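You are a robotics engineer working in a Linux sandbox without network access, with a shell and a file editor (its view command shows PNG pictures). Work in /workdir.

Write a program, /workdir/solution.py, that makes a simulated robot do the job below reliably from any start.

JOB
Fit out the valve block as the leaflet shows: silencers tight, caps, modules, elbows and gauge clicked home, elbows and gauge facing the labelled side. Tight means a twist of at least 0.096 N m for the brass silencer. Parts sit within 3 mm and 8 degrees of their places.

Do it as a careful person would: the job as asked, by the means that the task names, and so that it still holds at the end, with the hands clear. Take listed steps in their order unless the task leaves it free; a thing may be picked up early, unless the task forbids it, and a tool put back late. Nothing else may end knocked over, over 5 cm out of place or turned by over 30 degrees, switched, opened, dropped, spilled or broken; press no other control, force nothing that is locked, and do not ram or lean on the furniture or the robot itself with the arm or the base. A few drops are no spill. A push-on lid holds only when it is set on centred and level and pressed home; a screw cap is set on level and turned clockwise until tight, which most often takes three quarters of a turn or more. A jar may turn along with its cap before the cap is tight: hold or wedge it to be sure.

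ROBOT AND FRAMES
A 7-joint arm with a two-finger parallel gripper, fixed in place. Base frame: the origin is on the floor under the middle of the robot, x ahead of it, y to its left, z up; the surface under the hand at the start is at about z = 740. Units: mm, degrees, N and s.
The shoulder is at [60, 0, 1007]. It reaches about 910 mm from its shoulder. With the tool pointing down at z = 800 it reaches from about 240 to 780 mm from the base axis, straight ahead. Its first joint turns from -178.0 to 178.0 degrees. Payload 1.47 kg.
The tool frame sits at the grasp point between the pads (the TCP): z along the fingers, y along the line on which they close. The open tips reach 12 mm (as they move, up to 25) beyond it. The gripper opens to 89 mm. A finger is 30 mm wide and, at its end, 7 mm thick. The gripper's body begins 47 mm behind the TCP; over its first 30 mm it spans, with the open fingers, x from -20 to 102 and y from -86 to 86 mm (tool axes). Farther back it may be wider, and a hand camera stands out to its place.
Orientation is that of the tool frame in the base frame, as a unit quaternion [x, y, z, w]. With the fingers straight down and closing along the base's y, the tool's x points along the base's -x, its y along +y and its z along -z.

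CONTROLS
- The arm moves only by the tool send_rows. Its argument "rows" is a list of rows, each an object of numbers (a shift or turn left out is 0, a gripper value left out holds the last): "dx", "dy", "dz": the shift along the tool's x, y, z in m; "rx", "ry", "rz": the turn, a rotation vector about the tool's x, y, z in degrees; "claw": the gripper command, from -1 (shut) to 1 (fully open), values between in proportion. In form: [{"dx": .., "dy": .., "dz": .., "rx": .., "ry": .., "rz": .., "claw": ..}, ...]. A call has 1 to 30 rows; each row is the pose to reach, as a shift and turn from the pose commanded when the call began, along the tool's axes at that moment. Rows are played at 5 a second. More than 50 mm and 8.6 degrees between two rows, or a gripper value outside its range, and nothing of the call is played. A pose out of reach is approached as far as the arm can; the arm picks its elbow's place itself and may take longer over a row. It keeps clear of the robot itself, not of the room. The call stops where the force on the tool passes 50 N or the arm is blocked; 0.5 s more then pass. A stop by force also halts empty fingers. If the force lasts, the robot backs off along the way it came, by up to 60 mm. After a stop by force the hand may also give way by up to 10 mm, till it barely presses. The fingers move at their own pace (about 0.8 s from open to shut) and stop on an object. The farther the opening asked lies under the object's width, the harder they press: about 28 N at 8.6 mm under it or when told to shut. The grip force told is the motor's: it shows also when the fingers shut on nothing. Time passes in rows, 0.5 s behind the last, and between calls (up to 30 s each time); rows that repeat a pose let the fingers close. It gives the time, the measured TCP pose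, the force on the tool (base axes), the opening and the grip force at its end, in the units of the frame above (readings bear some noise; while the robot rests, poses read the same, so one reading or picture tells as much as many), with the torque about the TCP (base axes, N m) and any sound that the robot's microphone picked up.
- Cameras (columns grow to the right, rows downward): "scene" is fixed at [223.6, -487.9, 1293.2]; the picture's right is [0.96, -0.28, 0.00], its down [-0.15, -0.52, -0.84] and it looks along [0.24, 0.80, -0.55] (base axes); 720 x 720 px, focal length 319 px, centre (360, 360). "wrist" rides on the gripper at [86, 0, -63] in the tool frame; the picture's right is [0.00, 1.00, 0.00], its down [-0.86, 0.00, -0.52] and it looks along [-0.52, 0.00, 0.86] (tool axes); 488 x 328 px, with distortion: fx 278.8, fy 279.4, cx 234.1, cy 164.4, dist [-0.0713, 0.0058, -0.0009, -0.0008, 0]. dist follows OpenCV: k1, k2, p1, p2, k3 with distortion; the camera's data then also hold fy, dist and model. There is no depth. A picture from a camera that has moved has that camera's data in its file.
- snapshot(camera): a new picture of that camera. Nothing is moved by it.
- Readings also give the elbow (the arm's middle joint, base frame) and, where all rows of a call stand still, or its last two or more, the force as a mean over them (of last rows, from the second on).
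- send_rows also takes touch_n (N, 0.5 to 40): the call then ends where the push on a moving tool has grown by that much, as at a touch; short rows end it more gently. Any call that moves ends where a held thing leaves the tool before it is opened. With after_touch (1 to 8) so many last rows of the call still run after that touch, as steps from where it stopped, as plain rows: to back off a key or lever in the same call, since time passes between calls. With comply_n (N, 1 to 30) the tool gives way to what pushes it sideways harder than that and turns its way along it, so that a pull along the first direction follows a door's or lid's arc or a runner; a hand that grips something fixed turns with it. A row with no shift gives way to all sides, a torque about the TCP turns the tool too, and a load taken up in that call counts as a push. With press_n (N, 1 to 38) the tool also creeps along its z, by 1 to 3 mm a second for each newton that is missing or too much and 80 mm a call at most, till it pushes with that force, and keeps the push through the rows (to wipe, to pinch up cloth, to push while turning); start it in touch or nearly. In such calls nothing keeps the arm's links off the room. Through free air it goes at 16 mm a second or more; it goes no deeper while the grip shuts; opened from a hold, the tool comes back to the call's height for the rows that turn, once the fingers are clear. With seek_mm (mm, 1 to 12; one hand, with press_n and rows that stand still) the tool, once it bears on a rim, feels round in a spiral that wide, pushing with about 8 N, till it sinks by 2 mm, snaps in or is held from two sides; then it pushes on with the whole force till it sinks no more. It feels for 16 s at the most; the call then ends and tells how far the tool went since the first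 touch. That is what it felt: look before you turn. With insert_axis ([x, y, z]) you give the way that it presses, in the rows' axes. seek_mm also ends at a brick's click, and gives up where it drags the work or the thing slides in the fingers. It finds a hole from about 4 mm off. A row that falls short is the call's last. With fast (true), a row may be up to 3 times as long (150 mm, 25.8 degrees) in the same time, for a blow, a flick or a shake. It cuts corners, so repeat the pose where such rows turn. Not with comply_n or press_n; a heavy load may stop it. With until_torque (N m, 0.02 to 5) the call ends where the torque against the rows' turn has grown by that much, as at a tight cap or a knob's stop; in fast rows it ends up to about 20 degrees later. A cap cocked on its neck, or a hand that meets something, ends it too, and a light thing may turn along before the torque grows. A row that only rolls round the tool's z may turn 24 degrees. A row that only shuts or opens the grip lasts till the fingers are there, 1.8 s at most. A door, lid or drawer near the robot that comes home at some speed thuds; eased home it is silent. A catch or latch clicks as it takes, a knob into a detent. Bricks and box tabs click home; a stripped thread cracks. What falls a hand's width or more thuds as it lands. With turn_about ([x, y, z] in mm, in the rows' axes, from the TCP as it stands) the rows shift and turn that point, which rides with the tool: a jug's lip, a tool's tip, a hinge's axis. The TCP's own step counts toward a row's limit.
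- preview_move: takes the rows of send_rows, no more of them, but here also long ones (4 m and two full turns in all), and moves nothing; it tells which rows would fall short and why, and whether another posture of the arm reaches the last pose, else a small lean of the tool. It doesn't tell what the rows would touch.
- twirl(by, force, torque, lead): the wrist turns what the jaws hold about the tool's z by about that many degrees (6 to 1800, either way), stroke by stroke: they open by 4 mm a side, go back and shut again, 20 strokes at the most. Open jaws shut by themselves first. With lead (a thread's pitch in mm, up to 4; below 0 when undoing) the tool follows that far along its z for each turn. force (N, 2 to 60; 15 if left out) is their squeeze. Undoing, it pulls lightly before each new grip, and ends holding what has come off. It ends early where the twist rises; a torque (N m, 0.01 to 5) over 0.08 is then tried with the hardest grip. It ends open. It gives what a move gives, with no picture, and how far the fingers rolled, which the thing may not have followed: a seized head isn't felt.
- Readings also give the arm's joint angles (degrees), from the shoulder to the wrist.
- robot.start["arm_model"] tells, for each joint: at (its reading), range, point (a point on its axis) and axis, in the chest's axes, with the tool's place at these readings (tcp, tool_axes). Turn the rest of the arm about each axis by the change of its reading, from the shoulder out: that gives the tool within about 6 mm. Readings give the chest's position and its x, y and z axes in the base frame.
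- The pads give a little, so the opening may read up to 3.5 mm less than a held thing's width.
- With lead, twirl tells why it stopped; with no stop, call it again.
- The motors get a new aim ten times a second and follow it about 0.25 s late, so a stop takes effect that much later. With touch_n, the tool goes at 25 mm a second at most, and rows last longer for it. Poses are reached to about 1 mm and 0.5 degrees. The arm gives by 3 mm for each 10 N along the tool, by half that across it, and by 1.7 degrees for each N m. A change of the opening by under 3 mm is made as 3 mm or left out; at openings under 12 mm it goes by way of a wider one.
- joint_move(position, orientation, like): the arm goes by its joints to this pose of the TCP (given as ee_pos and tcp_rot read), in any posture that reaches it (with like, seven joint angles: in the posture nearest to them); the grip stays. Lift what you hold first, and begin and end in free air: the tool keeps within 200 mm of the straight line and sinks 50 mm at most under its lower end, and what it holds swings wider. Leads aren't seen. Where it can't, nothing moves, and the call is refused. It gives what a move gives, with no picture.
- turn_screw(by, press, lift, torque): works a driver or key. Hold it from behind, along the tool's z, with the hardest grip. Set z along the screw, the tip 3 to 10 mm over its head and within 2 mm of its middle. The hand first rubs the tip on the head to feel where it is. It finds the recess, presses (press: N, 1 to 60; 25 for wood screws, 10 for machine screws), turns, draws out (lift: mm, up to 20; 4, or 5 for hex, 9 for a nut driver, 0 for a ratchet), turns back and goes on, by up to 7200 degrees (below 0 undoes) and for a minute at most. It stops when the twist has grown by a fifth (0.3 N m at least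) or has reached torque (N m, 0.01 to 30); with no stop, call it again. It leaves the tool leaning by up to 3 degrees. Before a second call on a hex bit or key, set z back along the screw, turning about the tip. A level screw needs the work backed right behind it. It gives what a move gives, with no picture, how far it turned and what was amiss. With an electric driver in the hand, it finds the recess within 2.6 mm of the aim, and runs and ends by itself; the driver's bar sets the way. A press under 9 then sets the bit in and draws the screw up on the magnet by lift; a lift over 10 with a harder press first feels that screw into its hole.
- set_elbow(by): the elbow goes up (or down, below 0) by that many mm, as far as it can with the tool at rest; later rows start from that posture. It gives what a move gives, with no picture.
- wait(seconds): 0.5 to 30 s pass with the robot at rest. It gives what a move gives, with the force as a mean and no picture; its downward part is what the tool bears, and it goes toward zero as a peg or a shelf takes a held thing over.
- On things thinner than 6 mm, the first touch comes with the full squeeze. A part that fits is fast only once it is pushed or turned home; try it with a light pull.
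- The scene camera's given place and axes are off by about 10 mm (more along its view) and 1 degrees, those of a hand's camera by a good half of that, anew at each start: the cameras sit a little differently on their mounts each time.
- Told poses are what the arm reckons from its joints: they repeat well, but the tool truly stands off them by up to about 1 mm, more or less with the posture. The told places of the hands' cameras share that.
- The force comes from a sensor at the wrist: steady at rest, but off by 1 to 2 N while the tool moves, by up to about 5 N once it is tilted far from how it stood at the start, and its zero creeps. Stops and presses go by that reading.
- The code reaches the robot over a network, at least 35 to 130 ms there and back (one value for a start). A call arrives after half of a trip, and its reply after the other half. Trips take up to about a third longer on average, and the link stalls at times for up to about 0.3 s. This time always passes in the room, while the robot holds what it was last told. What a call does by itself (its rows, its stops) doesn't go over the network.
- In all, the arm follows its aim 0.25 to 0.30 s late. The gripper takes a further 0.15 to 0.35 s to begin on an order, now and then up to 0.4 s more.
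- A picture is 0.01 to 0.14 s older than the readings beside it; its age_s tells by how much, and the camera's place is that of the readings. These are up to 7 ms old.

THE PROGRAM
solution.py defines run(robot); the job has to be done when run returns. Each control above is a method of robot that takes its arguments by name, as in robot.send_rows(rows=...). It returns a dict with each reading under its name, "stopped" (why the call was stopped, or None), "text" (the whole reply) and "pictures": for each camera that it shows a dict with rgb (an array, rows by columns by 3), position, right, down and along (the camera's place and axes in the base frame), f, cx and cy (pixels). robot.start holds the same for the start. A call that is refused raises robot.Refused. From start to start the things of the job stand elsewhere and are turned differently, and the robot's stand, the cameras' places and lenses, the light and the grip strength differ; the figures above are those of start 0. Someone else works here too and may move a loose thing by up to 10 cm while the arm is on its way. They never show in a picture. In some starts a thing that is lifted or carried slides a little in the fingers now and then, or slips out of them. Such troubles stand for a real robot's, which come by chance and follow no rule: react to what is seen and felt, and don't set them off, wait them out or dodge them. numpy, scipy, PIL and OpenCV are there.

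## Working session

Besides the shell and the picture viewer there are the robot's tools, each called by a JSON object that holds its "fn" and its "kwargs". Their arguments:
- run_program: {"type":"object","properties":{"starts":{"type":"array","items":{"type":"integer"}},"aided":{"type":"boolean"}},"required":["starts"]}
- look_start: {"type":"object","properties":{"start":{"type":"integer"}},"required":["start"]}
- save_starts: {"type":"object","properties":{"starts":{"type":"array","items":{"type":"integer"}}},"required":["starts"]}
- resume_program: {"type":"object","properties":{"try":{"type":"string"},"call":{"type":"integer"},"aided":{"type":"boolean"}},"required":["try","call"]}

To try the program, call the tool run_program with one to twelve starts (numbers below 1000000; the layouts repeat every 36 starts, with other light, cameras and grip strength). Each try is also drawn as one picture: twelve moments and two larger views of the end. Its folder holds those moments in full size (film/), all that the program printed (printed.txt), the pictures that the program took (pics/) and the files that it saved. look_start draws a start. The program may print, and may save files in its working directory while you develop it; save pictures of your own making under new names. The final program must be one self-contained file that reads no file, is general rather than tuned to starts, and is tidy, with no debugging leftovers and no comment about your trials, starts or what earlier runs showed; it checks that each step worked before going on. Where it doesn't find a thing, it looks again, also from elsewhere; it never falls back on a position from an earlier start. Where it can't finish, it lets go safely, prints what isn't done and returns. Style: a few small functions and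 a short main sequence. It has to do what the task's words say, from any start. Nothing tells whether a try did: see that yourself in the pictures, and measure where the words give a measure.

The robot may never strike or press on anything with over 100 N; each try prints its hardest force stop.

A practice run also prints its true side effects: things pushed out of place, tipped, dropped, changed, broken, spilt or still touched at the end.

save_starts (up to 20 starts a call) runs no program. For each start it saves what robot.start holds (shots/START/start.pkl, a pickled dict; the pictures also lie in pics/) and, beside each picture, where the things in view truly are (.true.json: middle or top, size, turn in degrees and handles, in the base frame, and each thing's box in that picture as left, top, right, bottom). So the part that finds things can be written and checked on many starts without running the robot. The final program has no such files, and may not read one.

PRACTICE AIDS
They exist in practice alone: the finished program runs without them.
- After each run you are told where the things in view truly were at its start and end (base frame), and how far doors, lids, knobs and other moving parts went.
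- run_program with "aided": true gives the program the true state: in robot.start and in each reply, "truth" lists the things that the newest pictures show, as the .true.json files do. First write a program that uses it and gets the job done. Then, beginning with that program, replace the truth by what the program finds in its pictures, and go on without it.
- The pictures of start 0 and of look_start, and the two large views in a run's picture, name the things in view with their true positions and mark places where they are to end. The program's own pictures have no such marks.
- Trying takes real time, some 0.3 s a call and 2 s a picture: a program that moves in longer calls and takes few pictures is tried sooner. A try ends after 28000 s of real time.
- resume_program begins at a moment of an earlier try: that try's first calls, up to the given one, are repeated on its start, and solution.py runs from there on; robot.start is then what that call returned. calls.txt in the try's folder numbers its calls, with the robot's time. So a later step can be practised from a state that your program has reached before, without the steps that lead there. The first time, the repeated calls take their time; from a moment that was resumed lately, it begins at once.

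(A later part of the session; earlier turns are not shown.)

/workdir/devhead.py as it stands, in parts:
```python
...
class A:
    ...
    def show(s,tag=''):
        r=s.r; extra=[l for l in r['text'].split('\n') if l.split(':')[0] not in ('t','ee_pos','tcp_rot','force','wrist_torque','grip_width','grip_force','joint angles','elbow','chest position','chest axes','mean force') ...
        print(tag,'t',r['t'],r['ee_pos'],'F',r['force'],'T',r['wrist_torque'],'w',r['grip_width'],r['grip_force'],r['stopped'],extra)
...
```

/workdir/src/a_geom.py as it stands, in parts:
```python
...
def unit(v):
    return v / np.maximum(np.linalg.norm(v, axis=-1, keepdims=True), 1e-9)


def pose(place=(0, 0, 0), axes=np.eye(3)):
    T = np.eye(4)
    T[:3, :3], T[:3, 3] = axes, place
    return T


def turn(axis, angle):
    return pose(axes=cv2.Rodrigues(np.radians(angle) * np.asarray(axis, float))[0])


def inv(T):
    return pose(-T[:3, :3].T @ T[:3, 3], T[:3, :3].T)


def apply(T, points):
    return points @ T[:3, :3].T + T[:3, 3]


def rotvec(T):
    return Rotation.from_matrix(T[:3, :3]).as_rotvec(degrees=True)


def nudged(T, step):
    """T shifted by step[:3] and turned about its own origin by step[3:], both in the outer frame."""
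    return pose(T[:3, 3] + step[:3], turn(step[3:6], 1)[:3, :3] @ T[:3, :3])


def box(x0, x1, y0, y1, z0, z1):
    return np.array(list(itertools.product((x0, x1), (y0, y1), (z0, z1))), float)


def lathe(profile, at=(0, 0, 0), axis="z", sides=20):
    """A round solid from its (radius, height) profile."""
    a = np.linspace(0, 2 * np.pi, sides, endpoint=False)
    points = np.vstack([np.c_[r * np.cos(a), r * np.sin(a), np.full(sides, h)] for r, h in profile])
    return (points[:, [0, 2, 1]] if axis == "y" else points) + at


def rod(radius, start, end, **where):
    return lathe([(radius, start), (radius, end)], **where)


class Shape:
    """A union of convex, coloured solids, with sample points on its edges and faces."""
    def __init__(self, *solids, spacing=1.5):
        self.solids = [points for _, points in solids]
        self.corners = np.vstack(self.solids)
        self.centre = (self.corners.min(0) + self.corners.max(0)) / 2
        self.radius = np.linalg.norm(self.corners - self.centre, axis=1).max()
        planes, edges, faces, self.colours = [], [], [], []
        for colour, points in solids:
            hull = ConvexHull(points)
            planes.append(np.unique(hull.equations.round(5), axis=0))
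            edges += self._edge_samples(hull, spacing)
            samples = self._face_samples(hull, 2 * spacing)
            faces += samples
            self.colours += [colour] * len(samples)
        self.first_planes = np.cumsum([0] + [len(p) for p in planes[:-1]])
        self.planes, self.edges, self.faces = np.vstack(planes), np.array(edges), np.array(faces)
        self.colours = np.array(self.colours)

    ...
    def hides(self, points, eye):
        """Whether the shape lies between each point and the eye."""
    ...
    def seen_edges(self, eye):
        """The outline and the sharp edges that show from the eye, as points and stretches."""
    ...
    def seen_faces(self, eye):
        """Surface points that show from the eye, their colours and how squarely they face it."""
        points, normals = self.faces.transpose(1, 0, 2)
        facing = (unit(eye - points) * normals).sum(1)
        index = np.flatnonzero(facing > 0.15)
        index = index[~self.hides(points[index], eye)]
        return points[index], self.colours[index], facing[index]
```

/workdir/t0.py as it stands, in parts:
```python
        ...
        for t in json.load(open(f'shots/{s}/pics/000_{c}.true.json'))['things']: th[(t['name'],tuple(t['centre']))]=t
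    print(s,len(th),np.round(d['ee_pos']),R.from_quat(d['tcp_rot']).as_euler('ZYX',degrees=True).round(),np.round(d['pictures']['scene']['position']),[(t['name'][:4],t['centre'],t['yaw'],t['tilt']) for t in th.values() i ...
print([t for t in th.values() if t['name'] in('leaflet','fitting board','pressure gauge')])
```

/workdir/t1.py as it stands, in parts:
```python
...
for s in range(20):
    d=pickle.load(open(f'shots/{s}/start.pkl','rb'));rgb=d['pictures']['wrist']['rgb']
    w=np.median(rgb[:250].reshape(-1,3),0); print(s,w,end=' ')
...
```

View /workdir/tmp/a.png

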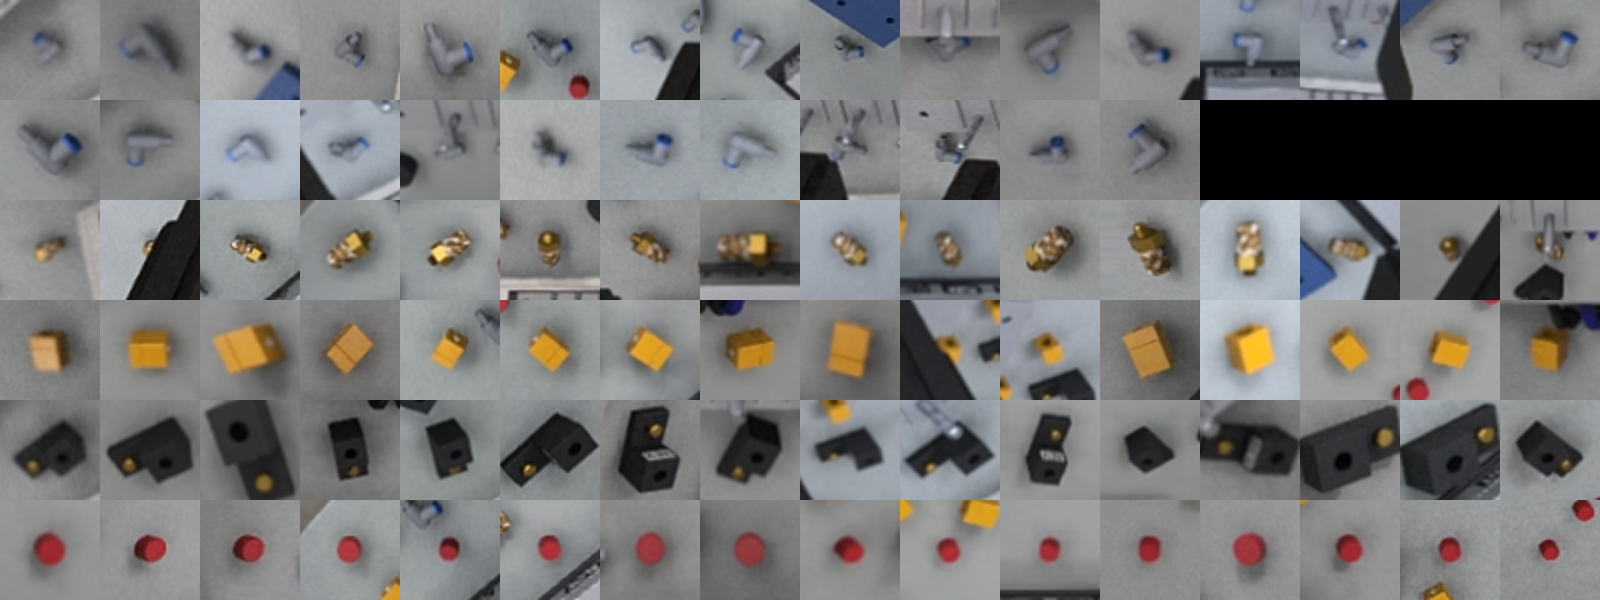

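```bash
cd /workdir && cat > src/b_things.py <<'E'


# ---------------------------------------------------------------- the things of the job
# The block's frame: origin in the middle of its top, x to the right, y away from the labelled side.
# A part's frame: origin under its axis, z up and y to the back when it is fitted.

STATIONS = (-78, -26, 26, 78)
BLOCK_HEIGHT = 35
PORTS = [(x, -37, 4.6) for x in STATIONS] + [(-138, -30, 5.2), (138, -30, 5.2), (134, 32, 4.6)]
STEMS = [("", lathe([(5, 0), (5, 43.3), (3.8, 44.5)], at=(x, 34, 0), sides=12)) for x in STATIONS]
BLOCK_TOP = Shape(("", box(-160, 160, -55, 55, -0.2, 0)), *STEMS,
                  *[("", rod(r, 0, 0.1, at=(x, y, 0))) for x, y, r in PORTS], spacing=4)
BLOCK = Shape(("", box(-160, 160, -55, 55, -35, 0)), ("", box(-177, 177, -61, 61, -35, -29)),
              ("", box(-136, -90, 55, 100, -35, -8)), *STEMS, spacing=20)


def resting(shape, up):
    """The pose in which the shape rests on z = 0, over the origin, with this direction of it pointing up."""
    up = unit(np.array(up, float))
    across = unit(np.cross(up, X if abs(up[0]) < 0.5 else Y))
    T = pose(axes=np.array([across, np.cross(up, across), up]))
    middle = apply(T, shape.centre)
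    return pose((-middle[0], -middle[1], -apply(T, shape.corners)[:, 2].min())) @ T


@dataclass(eq=False)
class Kind:
    name: str
    shape: Shape
    colour: str                 # by which it is spotted
    ups: list                   # how it can rest; the usual way first
    symmetry: int               # in how many turns about its z it looks the same
    seats: list                 # its places, in the block's frame

    def __post_init__(self):
        self.rests = [resting(self.shape, up) for up in self.ups]


SILENCER = Kind(
    "silencer",
    Shape(("gold", lathe([(3.6, 0), (4.4, 1), (4.4, 8)])), ("gold", rod(10.4, 8, 17, sides=6)),
          ("gold", lathe([(8.3, 17), (7.4, 36.5), (6, 38)]))),
    "gold", [(0, 1, -0.05), -Z], 6, [(-138, -30, -8), (138, -30, -8)])
COIL = Kind(
    "coil",
    Shape(("black", box(-14, 14, -15, 15, 0, 34)), ("black", box(-14, 14, -45, -15, 0, 8.3)),
          ("gold", lathe([(4.8, 8.3), (4.8, 16), (3.8, 17)], at=(0, -32, 0))),
          ("black", rod(5.5, -0.1, 34.1)), ("", box(-11, 11, -15.1, -15, 21, 31))),
    "black", [Z, X, -X, -Y, -Z, (0, 0.65, -0.76)], 1, [(x, 34, 0) for x in STATIONS])
CAP = Kind(
    "cap",
    Shape(("red", rod(8.6, 0, 14)), ("", rod(5.3, -0.1, 0))),
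    "red", [Z, -Z, X], 36, [(x, 34, 34) for x in STATIONS])
MODULE = Kind(
    "module",
    Shape(("gold", box(-10, 10, -10, 10, 0, 8.5)), ("gold", box(-10, 10, -10, 10, 8.5, 25)),
          ("", rod(5.4, -0.1, 0)), ("", rod(2.5, 25, 26))),
    "gold", [Y, Z, -Z], 4, [(x, 2, 8.3) for x in STATIONS])
ELBOW = Kind(
    "elbow",
    Shape(("grey", lathe([(3, 0), (4, 1), (4, 11.4)])), ("grey", lathe([(7, 11.4), (7, 33), (4.7, 36)])),
          ("grey", rod(5.9, -18, 0, at=(0, 0, 27.5), axis="y")),
          ("blue", rod(6.7, -20.7, -18, at=(0, 0, 27.5), axis="y"))),
    "blue", [X, -X], 1, [(x, -37, -11.4) for x in STATIONS])
GAUGE = Kind(
    "gauge",
    Shape(("black", rod(20, -10, 10, at=(0, 0, 41), axis="y", sides=32)), ("gold", rod(7, 11.4, 22)),
          ("gold", lathe([(3, 0), (4, 1), (4, 11.4)]))),
    "black", [Y, -Y], 1, [(134, 32, -11.4)])
KINDS = (SILENCER, COIL, CAP, MODULE, ELBOW, GAUGE)


def tip_reach(opening):
    """How far the fingertips stand beyond the TCP."""
    return np.sqrt(52.9 ** 2 - ((opening - 20) / 2) ** 2) - 27.4


def finger_boxes(opening):
    """Both fingers, as boxes in the tool's frame."""
    tip, y = tip_reach(opening), opening / 2
    boxes = [box(-15.5, 15.5, y, y + 7, tip - 42, tip), box(-8, 8, y, y + 13, tip - 42, tip - 11),
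             box(-14, 14, y, y + 17, tip - 75, tip - 42), box(-7, 7, y, 53 + 0.72 * y, tip - 80, tip - 52)]
    return [points * (1, side, 1) for points in boxes for side in (1, -1)]
E
cat > src/c_vision.py <<'E'


# ---------------------------------------------------------------- pictures

COLOURS = ("", "red", "gold", "black", "blue", "grey")
COLOUR_WEIGHTS = np.array([0, 1, 1, 1, 4, 0.4])
SLOPES = 8
CANVAS = (540, 360)


def ramp(value, zero, one):
    return np.clip((value - zero) / (one - zero), 0, 1)


def colour_maps(light):
    """How well each pixel shows each of COLOURS; light is 1 on the bare table."""
    r, g, b = light.transpose(2, 0, 1)
    redder, yellower, bluer = (r - g) / (r + g + 0.2), (g - b) / (g + b + 0.2), (b - r) / (b + r + 0.2)
    blue = ramp(bluer, 0.1, 0.24)
    gold = ramp(np.minimum(1.6 * yellower, -bluer), 0.07, 0.2)
    return [0 * r, ramp(redder - np.maximum(yellower, 0) / 2, 0.12, 0.3), gold,
            ramp(light.max(2), 0.6, 0.44) * (1 - gold), blue, ramp(bluer, 0.005, 0.04)]


def edge_maps(tone):
    """How well each pixel shows an edge whose normal has each of SLOPES directions."""
    du, dv = (cv2.Sobel(tone, cv2.CV_32F, *order, scale=1 / 8) for order in ((1, 0), (0, 1)))
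    uu, uv, vv = (du * du).sum(2), (du * dv).sum(2), (dv * dv).sum(2)
    maps = []
    for angle in np.arange(SLOPES) * 2 * np.pi / SLOPES:
        excess = np.sqrt(np.maximum((uu - vv) * float(np.cos(angle)) + 2 * uv * float(np.sin(angle)), 0))
        maps.append(excess / (excess + 0.03))
    return maps


class Picture:
    """A picture of the wrist camera, without distortion, with maps of its colours and edges."""

    def __init__(self, shot, tool, opening, mount):
        self.told = pose(shot["position"], np.transpose([shot["right"], shot["down"], shot["along"]]))
        self.tool, self.camera = tool, self.told @ mount
        lens = np.array([[shot["f"], 0, shot["cx"]], [0, shot["fy"], shot["cy"]], [0, 0, 1]])
        self.lens = lens + [[0, 0, 20], [0, 0, 14], [0, 0, 0]]
        u, v = cv2.initUndistortRectifyMap(lens, np.array(shot["dist"], float), None, self.lens, CANVAS, cv2.CV_32F)
        self.rgb = cv2.remap(shot["rgb"], u, v, cv2.INTER_CUBIC, borderMode=cv2.BORDER_REPLICATE)
        rows, columns = shot["rgb"].shape[:2]
        fingers = self.mask([apply(tool, points) for points in finger_boxes(opening)[:4]], 3)
        self.valid = (u > 1) & (v > 1) & (u < columns - 2) & (v < rows - 2) & ~fingers
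        light = cv2.GaussianBlur(self.rgb.astype(np.float32), (0, 0), 0.7)
        light /= self._white(light[self.valid][::7])
        self.tone = np.sqrt(light + 0.06)
        self.maps = np.dstack(colour_maps(light) + edge_maps(self.tone))
        self.maps[~self.valid] = 0.45

    @staticmethod
    def _white(pixels):
        """The colour of the table: the usual one among the pixels without much colour."""
        plain = (np.ptp(pixels, axis=1) < 0.25 * pixels.max(1)) & (pixels.max(1) > 55)
        return np.median(pixels[plain] if plain.any() else pixels, axis=0)

    @property
    def eye(self):
        return self.camera[:3, 3]

    def project(self, points):
        seen = apply(inv(self.camera), points) @ self.lens.T
        return np.clip(seen[..., :2] / np.maximum(seen[..., 2:], 1), -5000, 5000)

    def onto(self, pixel, height):
        """The point at this height that the pixel shows."""
        ray = self.camera[:3, :3] @ np.linalg.solve(self.lens, np.r_[pixel, 1])
        return self.eye + ray * (height - self.eye[2]) / min(ray[2], -1e-3)

    def scale(self, point):
        """Pixels per mm at the point."""
        return self.lens[0, 0] / max(apply(inv(self.camera), point)[2], 1)

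    def shows(self, pixels):
        u, v = np.clip(np.rint(pixels).astype(int), 0, np.subtract(CANVAS, 1)).T
        return self.valid[v, u]

    def mask(self, solids, margin):
        """The pixels that these convex solids cover."""
        covered = np.zeros(CANVAS[::-1], np.uint8)
        for points in solids:
            if apply(inv(self.camera), points)[:, 2].max() > 0:
                cv2.fillConvexPoly(covered, cv2.convexHull(np.rint(self.project(points)).astype(np.int32)), 1)
        return cv2.dilate(covered, np.ones((2 * margin + 1,) * 2)) > 0

    def plan_view(self, image, frame, size):
        """The image as it lies on a plane, of which frame takes a cell (column, row, 0) to the base frame."""
        warp = self.lens @ (inv(self.camera) @ frame)[:3, [0, 1, 3]]
        return cv2.warpPerspective(image, warp, size, flags=cv2.INTER_LINEAR | cv2.WARP_INVERSE_MAP)


# ---------------------------------------------------------------- shapes in pictures

def cues(picture, shape, T):
    """What the shape at T should look like: rows of point, index of a map and weight in mm squared."""
    eye = apply(inv(T), picture.eye)
    spots, colours, facing = shape.seen_faces(eye)
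    points, stretch = shape.seen_edges(eye)
    along = picture.project(apply(T, points + stretch)) - picture.project(apply(T, points))
    slope = np.rint(np.arctan2(along[:, 0], -along[:, 1]) / np.pi * SLOPES).astype(int) % SLOPES
    index = np.array([COLOURS.index(colour) for colour in colours], int)
    length = np.linalg.norm(along, axis=1) / picture.scale(apply(T, shape.centre))
    return (apply(T, np.vstack([spots, points])), np.r_[index, len(COLOURS) + slope],
            np.r_[facing * COLOUR_WEIGHTS[index] * shape.spot_area, 8 * length])


@dataclass
class Match:
    """How a shape at a pose agrees with a picture."""
    evidence: float             # grows with all that agrees, shrinks with all that doesn't
    colour: float               # these three are shares, from 0 to 1
    outline: float
    visible: float


def match(picture, shape, T, cover=()):
    """Compares the shape at T with the picture, where none of the covering (shape, pose) pairs hides it."""
    points, index, weights = cues(picture, shape, T)
    pixels = picture.project(points)
    seen = picture.shows(pixels)
    for other, place in cover:
        seen &= ~other.hides(apply(inv(place), points), apply(inv(place), picture.eye))
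    u, v = np.rint(pixels[seen]).astype(int).T
    values, edge, used = picture.maps[v, u, index[seen]], index[seen] >= len(COLOURS), weights[seen]
    colour, outline = ((values * used)[part].sum() / (used[part].sum() + 1e-6) for part in (~edge, edge))
    return Match((values - 0.45) @ used, colour, outline, used.sum() / (weights.sum() + 1e-6))


def slid(picture, shape, T, reach):
    """The best level shift of T within reach (mm), as evidence and pose."""
    points, index, weights = cues(picture, shape, T)
    middle = apply(T, shape.centre)
    span = int(reach * picture.scale(middle)) + 1
    steps = np.arange(-span, span + 1, max(1, span // 7))
    du, dv = (grid.reshape(-1, 1) for grid in np.meshgrid(steps, steps))
    u, v = np.rint(picture.project(points)).astype(int).T
    values = picture.maps[np.clip(v + dv, 0, CANVAS[1] - 1), np.clip(u + du, 0, CANVAS[0] - 1), index]
    evidence = (values - 0.45) @ weights
    best = evidence.argmax()
    moved = picture.onto(picture.project(middle) + (du[best, 0], dv[best, 0]), middle[2])
    return evidence[best], pose(moved - middle) @ T


def edge_pairs(picture, shape, T, reach):
    """Pairs the shape's edges with the picture's, within reach (pixels): points, pixels, normals, weights."""
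    points, stretch = shape.seen_edges(apply(inv(T), picture.eye))
    pixels = picture.project(apply(T, points))
    along = picture.project(apply(T, points + stretch)) - pixels
    normals = unit(along) @ [[0, 1], [-1, 0]]
    steps = np.arange(-reach - 0.5, reach + 0.6, 0.25)
    lines = np.float32(np.vstack([pixels[:, None] + normals[:, None] * steps[:, None], np.zeros((1, len(steps), 2))]))
    tones = cv2.remap(picture.tone, lines[..., 0], lines[..., 1], cv2.INTER_CUBIC)[:-1]
    contrast, steps = np.linalg.norm(tones[:, 4:] - tones[:, :-4], axis=2), steps[2:-2]
    best = (contrast * np.exp(-(steps / reach) ** 2)).argmax(1)
    peak = contrast[np.arange(len(best)), best]
    found = pixels + normals * steps[best, None]
    good = (peak > 0.02) & (best > 0) & (best < len(steps) - 1) & picture.shows(found) & picture.shows(pixels)
    weights = np.linalg.norm(along, axis=1) * np.minimum(peak / 0.1, 1)
    return points[good], found[good], normals[good], weights[good]


def misses(picture, T, pairs):
    """By how many pixels each paired edge point of a shape at T misses its edge."""
    points, pixels, normals, _ = pairs
    return ((picture.project(apply(T, points)) - pixels) * normals).sum(1)


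def solve(errors, start, spread, weights, softness):
    """The parameters, known to about spread around 0, that make the errors small; outliers count little."""
    x = np.array(start, float)
    for _ in range(3):
        now = errors(x)
        slopes = np.array([errors(x + 0.01 * step) - now for step in np.eye(len(x))]).T / 0.01
        trust = slopes.T * weights / (1 + (now / softness) ** 2) / 4
        x -= np.linalg.solve(trust @ slopes + np.diag(spread ** -2.0), trust @ now + x / spread ** 2)
    return x


LEVEL = np.array([20, 20, 0.01, 0.01, 0.01, 20])
FREE = np.array([20, 20, 3, 3, 3, 20])


def fitted(pictures, shape, T, spread=LEVEL, reaches=(4, 3, 2, 2)):
    """T, moved so that the shape's edges lie on the pictures' edges; spread tells how free each axis is."""
    def moved(x):
        return nudged(T @ pose(shape.centre), x) @ pose(-shape.centre)

    x = np.zeros(6)
    for reach in reaches:
        pairs = [edge_pairs(picture, shape, moved(x), reach) for picture in pictures]
        x = solve(lambda x: np.concatenate([misses(p, moved(x), q) for p, q in zip(pictures, pairs)]),
                  x, spread, np.concatenate([q[3] for q in pairs]), reach / 4)
    return moved(x)


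def guesses(picture, kind, pixel, ground, count=3):
    """The likeliest poses of a part of this kind that shows its colour at the pixel."""
    found = []
    for number, (up, rest) in enumerate(zip(kind.ups, kind.rests)):
        full_turn = 360 // kind.symmetry if abs(up[2]) == 1 else 360
        spots = kind.shape.faces[kind.shape.colours == kind.colour, 0].mean(0)
        for yaw in range(0, full_turn, 12):
            T = turn(Z, yaw) @ rest
            spot = apply(T, spots)
            T = pose(picture.onto(pixel, ground + spot[2]) - spot) @ T
            found.append((*slid(picture, kind.shape, T, 0.45 * kind.shape.radius), number, yaw))
    found.sort(key=lambda guess: -guess[0])
    chosen = []
    for guess in found:
        if all(guess[2] != other[2] or 30 < abs(guess[3] - other[3]) < 330 for other in chosen):
            chosen.append(guess)
    return [guess[1] for guess in chosen[:count]]


def spot_block(picture, height):
    """The likeliest pose of the block, were its top at this height, and how well it agrees with the picture."""
    cell, size, half = 2.5, 400, 72
    corner = picture.onto(picture.lens[:2, 2], height) - (cell * size / 2, cell * size / 2, 0)
    frame = pose(corner, cell * np.eye(3))
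    edges = np.dstack(edge_maps(picture.plan_view(picture.tone, frame, (size, size))))
    edges = (edges - edges.mean(2, keepdims=True)) * (picture.plan_view(np.float32(picture.valid), frame, (size, size)) > 0.99)[..., None]
    angles = np.arange(SLOPES) * 2 * np.pi / SLOPES
    field = cv2.GaussianBlur(np.float32(edges @ np.c_[np.cos(angles), np.sin(angles)]), (0, 0), 1)
    points, stretch = BLOCK_TOP.seen_edges(1e5 * Z)
    points, stretch = points[points[:, 2] < 1], stretch[points[:, 2] < 1]
    best = []
    for yaw in range(-180, 0, 2):
        cells = np.rint(apply(turn(Z, yaw), points)[:, :2] / cell).astype(int) + half
        normal = 2 * (np.arctan2(stretch[:, 0], -stretch[:, 1]) + np.radians(yaw))
        pattern = np.zeros((2 * half + 1, 2 * half + 1, 2), np.float32)
        np.add.at(pattern, (cells[:, 1], cells[:, 0]), np.c_[np.cos(normal), np.sin(normal)] * np.linalg.norm(stretch, axis=1)[:, None])
        _, value, _, where = cv2.minMaxLoc(cv2.matchTemplate(field, pattern, cv2.TM_CCORR))
        best.append((value, pose(apply(frame, np.r_[np.add(where, half), 0])) @ turn(Z, yaw)))
    value, T = max(best, key=lambda pair: pair[0])
    return value, fitted([picture], BLOCK_TOP, T, np.array([20, 20, 10, 0.01, 0.01, 5]), (5, 4, 3, 2))
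E
sed -i 's/        self.colours = np.array(self.colours)/        self.colours, self.spot_area = np.array(self.colours), (2 * spacing) ** 2/' src/a_geom.py
cat > dev.py <<'E'
import os; os.environ['OMP_NUM_THREADS']=os.environ['OPENBLAS_NUM_THREADS']='1'
import glob,pickle,json,time
for f in sorted(glob.glob('/workdir/src/[a-y]_*.py')): exec(compile(open(f).read(),f,'exec'))
np.set_printoptions(precision=2,suppress=True,linewidth=180)
def toolof(r): return pose(r['ee_pos'],Rotation.from_quat(r['tcp_rot']).as_matrix())
def draw(pic,items,zoom=2,centre=None,half=60):
    if centre is None: M=np.array([[zoom,0,0],[0,zoom,0]],float); size=(int(CANVAS[0]*zoom),int(CANVAS[1]*zoom))
    else:
        c=pic.project(np.array(centre,float)).round(); M=np.array([[zoom,0,zoom*(half-c[0])],[0,zoom,zoom*(half-c[1])]],float); size=(int(2*half*zoom),)*2
    im=pic.rgb.copy(); im[~pic.valid]=im[~pic.valid]//2+np.array([0,0,40],np.uint8)
    im=cv2.warpAffine(im,M,size,flags=cv2.INTER_CUBIC)[...,::-1]; im=(255*(im/255)**0.7).astype(np.uint8).copy()
    for k,(shape,T,*col) in enumerate(items):
        P,D=shape.seen_edges(apply(inv(T),pic.eye))
        for u in np.clip(pic.project(apply(T,P))@M[:,:2].T+M[:,2],-9999,9999): cv2.circle(im,tuple(map(int,u*8)),6,col[0] if col else (0,255,0),-1,cv2.LINE_AA,3)
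    return im[::-1,::-1].copy()
def label(im,t,y=14): cv2.putText(im,str(t),(3,y),0,0.45,(0,255,255),1); return im
def sheet(ims,cols,name='/workdir/tmp/a.png'):
    ims=list(ims)
    while len(ims)%cols: ims.append(ims[0]*0)
    cv2.imwrite(name,np.vstack([np.hstack(ims[i:i+cols]) for i in range(0,len(ims),cols)]))
def yawof(T): return np.degrees(np.arctan2(T[1,0],T[0,0]))
def startpic(s):
    d=pickle.load(open(f'/workdir/shots/{s}/start.pkl','rb')); return Picture(d['pictures']['wrist'],toolof(d),d['grip_width'],np.eye(4))
def truth(s):
    th={}
    for c in ('scene','wrist'):
        for t in json.load(open(f'/workdir/shots/{s}/pics/000_{c}.true.json'))['things']: th[(t['name'],tuple(t['centre']))]=t
    return list(th.values())
if os.path.exists('/workdir/tmp/a.png'): os.remove('/workdir/tmp/a.png')
E
cat > t2.py <<'E'
exec(open('dev.py').read())
ims=[];out={}
for s in range(20):
    t=time.time();p=startpic(s);t1=time.time(); v,T=spot_block(p,775); m=match(p,BLOCK_TOP,T)
    print(s,round(v),T[:3,3],round(yawof(T),1),'outline %.2f vis %.2f'%(m.outline,m.visible),'%.2f %.2f'%(t1-t,time.time()-t1)); out[s]=T
    ims.append(label(draw(p,[(BLOCK_TOP,T)],0.72),s))
pickle.dump(out,open('tmp/blocks.pkl','wb')); sheet(ims,4)
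E
python t2.py
```

```text
0 1687 [453.2  307.14 782.5 ] -45.7 outline 0.80 vis 1.00 0.05 0.57
1 676 [806.98 112.77 776.85] -12.1 outline 0.52 vis 0.62 0.04 0.56
2 1394 [ 444.84 -151.88  781.88] -89.6 outline 0.80 vis 1.00 0.03 0.56
3 1089 [492.88 418.74 773.74] -45.1 outline 0.72 vis 1.00 0.03 0.55
4 1222 [457.87 379.07 773.49] -45.2 outline 0.72 vis 1.00 0.04 0.57
5 1401 [487.52 252.56 775.32] -89.9 outline 0.73 vis 1.00 0.04 0.58
6 1398 [ 445.08 -211.63  769.5 ] -89.6 outline 0.65 vis 1.00 0.03 0.58
7 1423 [484.73 -93.91 773.18] -89.8 outline 0.73 vis 1.00 0.03 0.58
8 746 [ 700.51 -323.27  784.49] -117.8 outline 0.35 vis 1.00 0.03 0.57
9 1040 [490.63 280.62 771.74] -44.3 outline 0.56 vis 0.83 0.03 0.56
10 937 [616.29 165.15 774.34] -46.5 outline 0.45 vis 0.96 0.03 0.57
11 806 [531.19 192.22 779.52] -89.5 outline 0.62 vis 0.92 0.04 0.57
12 826 [375.85 376.45 790.7 ] -44.6 outline 0.68 vis 0.69 0.03 0.58
13 790 [490.8  -98.54 778.83] -90.2 outline 0.76 vis 0.49 0.03 0.55
14 975 [ 489.96 -207.95  768.93] -91.2 outline 0.78 vis 0.66 0.03 0.57
15 827 [621.02  88.67 767.45] -46.1 outline 0.41 vis 1.00 0.03 0.59
16 962 [590.99 -50.07 775.51] -91.0 outline 0.69 vis 0.93 0.04 0.60
17 1281 [382.06 380.04 769.68] -44.9 outline 0.76 vis 0.93 0.04 0.61
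18 950 [509.86 541.13 761.81] -180.0 outline 0.52 vis 0.98 0.04 0.61
19 1543 [432.94 -52.21 780.57] -90.0 outline 0.82 vis 1.00 0.04 0.61
```

View /workdir/tmp/a.png

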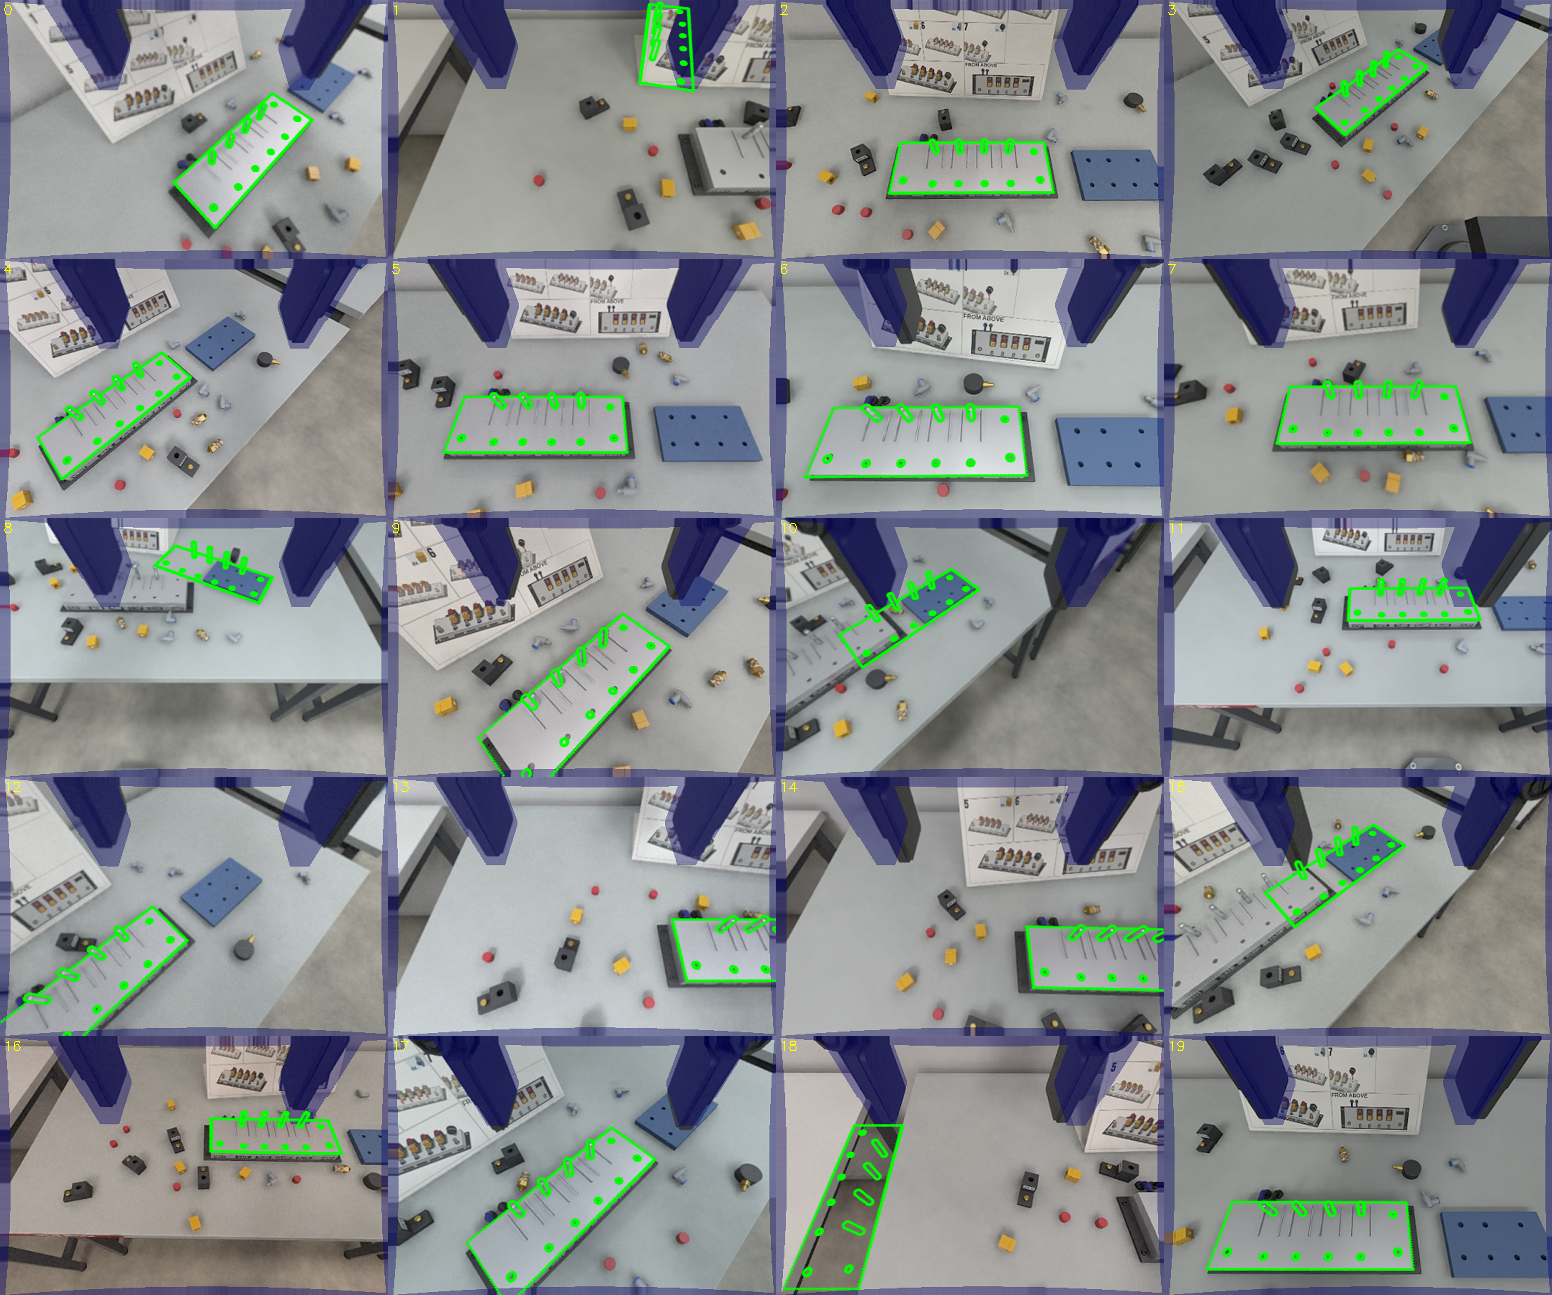

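```bash
cd /workdir && python - <<'E'
import re
s=open('src/b_things.py').read()
s=s.replace('''BLOCK_TOP = Shape(("", box(-160, 160, -55, 55, -0.2, 0)), *STEMS,
                  *[("", rod(r, 0, 0.1, at=(x, y, 0))) for x, y, r in PORTS], spacing=4)
''','''RIMS = [("", rod(r, 0, 0.1, at=(x, y, 0))) for x, y, r in PORTS]
PORT_RIMS = Shape(*RIMS)
BLOCK_TOP = Shape(("", box(-160, 160, -55, 55, -0.2, 0)), *STEMS, *RIMS, spacing=4)
''')
open('src/b_things.py','w').write(s)
s=open('src/c_vision.py').read()
i=s.index('def spot_block')
s=s[:i]+'''def edge_field(shape, yaw, cell, half):
    """The shape's level edges as seen from above, as cosine and sine of twice their normals' angles."""
    points, stretch = shape.seen_edges(1e5 * Z)
    points, stretch = points[points[:, 2] < 1], stretch[points[:, 2] < 1]
    columns, rows = (np.rint(apply(turn(Z, yaw), points)[:, :2] / cell).astype(int) + half).T
    angles = 2 * (np.arctan2(stretch[:, 0], -stretch[:, 1]) + np.radians(yaw))
    field = np.zeros((2 * half + 1, 2 * half + 1, 2), np.float32)
    np.add.at(field, (rows, columns), np.c_[np.cos(angles), np.sin(angles)] * np.linalg.norm(stretch, axis=1)[:, None])
    return field


def spot_block(picture, height, yaws):
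    """The pose of the block, whose top is at about this height, or None where its ports don't show."""
    cell, size, half = 2, 500, 88
    frame = pose(picture.onto(picture.lens[:2, 2], height) - (cell * size / 2, cell * size / 2, 0), cell * np.eye(3))
    angles = np.arange(SLOPES) * 2 * np.pi / SLOPES
    field = np.dstack(edge_maps(picture.plan_view(picture.tone, frame, size))) @ np.c_[np.cos(angles), np.sin(angles)]
    field[picture.plan_view(np.float32(picture.valid), frame, size) < 0.99] = 0
    field = cv2.GaussianBlur(np.float32(field), (0, 0), 0.8)
    peaks = []
    for yaw in yaws:
        pattern = edge_field(BLOCK_TOP, yaw, cell, half) + 5 * edge_field(PORT_RIMS, yaw, cell, half)
        _, value, _, where = cv2.minMaxLoc(cv2.matchTemplate(field, pattern, cv2.TM_CCORR))
        peaks.append((value, pose(apply(frame, np.r_[np.add(where, half), 0])) @ turn(Z, yaw)))
    T = max(peaks, key=lambda peak: peak[0])[1]
    T = fitted([picture], BLOCK_TOP, T, np.array([20, 20, 10, 2, 2, 5]), (4, 3, 2, 2))
    ports = match(picture, PORT_RIMS, T)
    return T if ports.outline > 0.4 and ports.visible > 0.65 else None
'''
s=s.replace("return cv2.warpPerspective(image, warp, size,","return cv2.warpPerspective(image, warp, (size, size),")
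open('src/c_vision.py','w').write(s)
E
cat > t2.py <<'E'
exec(open('dev.py').read())
ims=[];out={}
for s in range(20):
    t=time.time();p=startpic(s);t1=time.time(); T=spot_block(p,775,range(-180,0,2))
    if T is None: print(s,None); continue
    m=match(p,PORT_RIMS,T)
    print(s,T[:3,3],round(yawof(T),1),'outline %.2f vis %.2f'%(m.outline,m.visible),'%.2f %.2f'%(t1-t,time.time()-t1)); out[s]=T
pickle.dump(out,open('tmp/blocks.pkl','wb'))
def leaf(a,h=265): return Shape(('',np.array([(x,y+d,z) for x in(-210,210) for y,z in((0,0),(h*np.tan(np.radians(a)),h)) for d in(0,3)])),spacing=5)
p=startpic(9); T=pose((735,463,740))@turn(Z,-51)@pose((0,-96.5,0))
sheet([draw(p,[(leaf(15),T),(leaf(25),T,(0,0,255))],1.5)],1)
E
python t2.py
```

```text
0 [452.96 307.22 784.03] -45.6 outline 0.82 vis 1.00 0.05 1.01
1 None
2 [ 445.05 -151.87  781.57] -89.6 outline 0.86 vis 1.00 0.04 0.97
3 [492.35 418.71 774.38] -45.0 outline 0.88 vis 1.00 0.04 0.96
4 [457.87 379.41 773.35] -45.4 outline 0.87 vis 1.00 0.03 0.94
5 [487.4  252.61 775.58] -90.0 outline 0.85 vis 1.00 0.03 0.98
6 [ 446.67 -211.71  767.6 ] -90.4 outline 0.87 vis 1.00 0.04 0.99
7 [484.55 -94.3  773.29] -89.7 outline 0.82 vis 1.00 0.03 0.96
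8 [634.92 -93.36 784.44] -89.5 outline 0.77 vis 0.79 0.03 0.97
9 None
10 [517.28 306.79 777.39] -46.1 outline 0.56 vis 0.70 0.03 0.93
11 [531.7  192.21 779.3 ] -89.8 outline 0.82 vis 0.87 0.03 0.92
12 None
13 None
14 None
15 [520.99 225.64 768.49] -45.5 outline 0.43 vis 1.00 0.03 0.94
16 [590.48 -49.95 776.24] -90.7 outline 0.87 vis 1.00 0.03 0.92
17 [381.93 380.19 769.55] -45.0 outline 0.86 vis 1.00 0.03 0.92
18 None
19 [432.94 -52.16 780.77] -90.1 outline 0.88 vis 1.00 0.03 0.94
```

View /workdir/tmp/a.png

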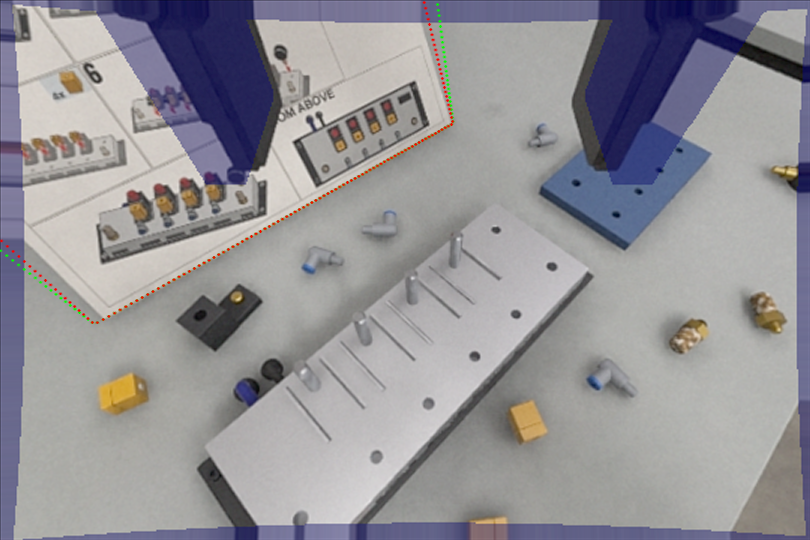

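```bash
cd /workdir && cat > t3.py <<'E'
exec(open('dev.py').read())
src=open('src/c_vision.py').read(); exec(src[src.index('def spot_block'):].replace('return T if ports.outline > 0.4 and ports.visible > 0.65 else None','return T,ports'))
ims=[]
for s in (9,15,10,12):
    p=startpic(s); T,m=spot_block(p,775,range(-180,0,2)); print(s,T[:3,3],rotvec(T),m)
    ims.append(label(draw(p,[(BLOCK_TOP,T)],1.4),s))
sheet(ims,2)
E
python t3.py
```

```text
9 [490.65 280.37 773.37] [ -4.18   2.31 -44.75] Match(evidence=np.float64(-108.91230955339027), colour=np.float64(0.0), outline=np.float64(0.3990499535379778), visible=np.float64(0.8365056361162454))
15 [520.99 225.64 768.49] [ -1.02  -0.76 -45.54] Match(evidence=np.float64(-59.454873831895576), colour=np.float64(0.0), outline=np.float64(0.4252178389681939), visible=np.float64(0.9999999995831772))
10 [517.28 306.79 777.39] [ -1.64  -0.44 -46.15] Match(evidence=np.float64(182.85608096253395), colour=np.float64(0.0), outline=np.float64(0.5576687844225049), visible=np.float64(0.6989993836420336))
12 [376.38 377.05 789.05] [  0.75  -0.44 -44.58] Match(evidence=np.float64(615.4223268572955), colour=np.float64(0.0), outline=np.float64(0.8082364256085897), visible=np.float64(0.6340808944805877))
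```

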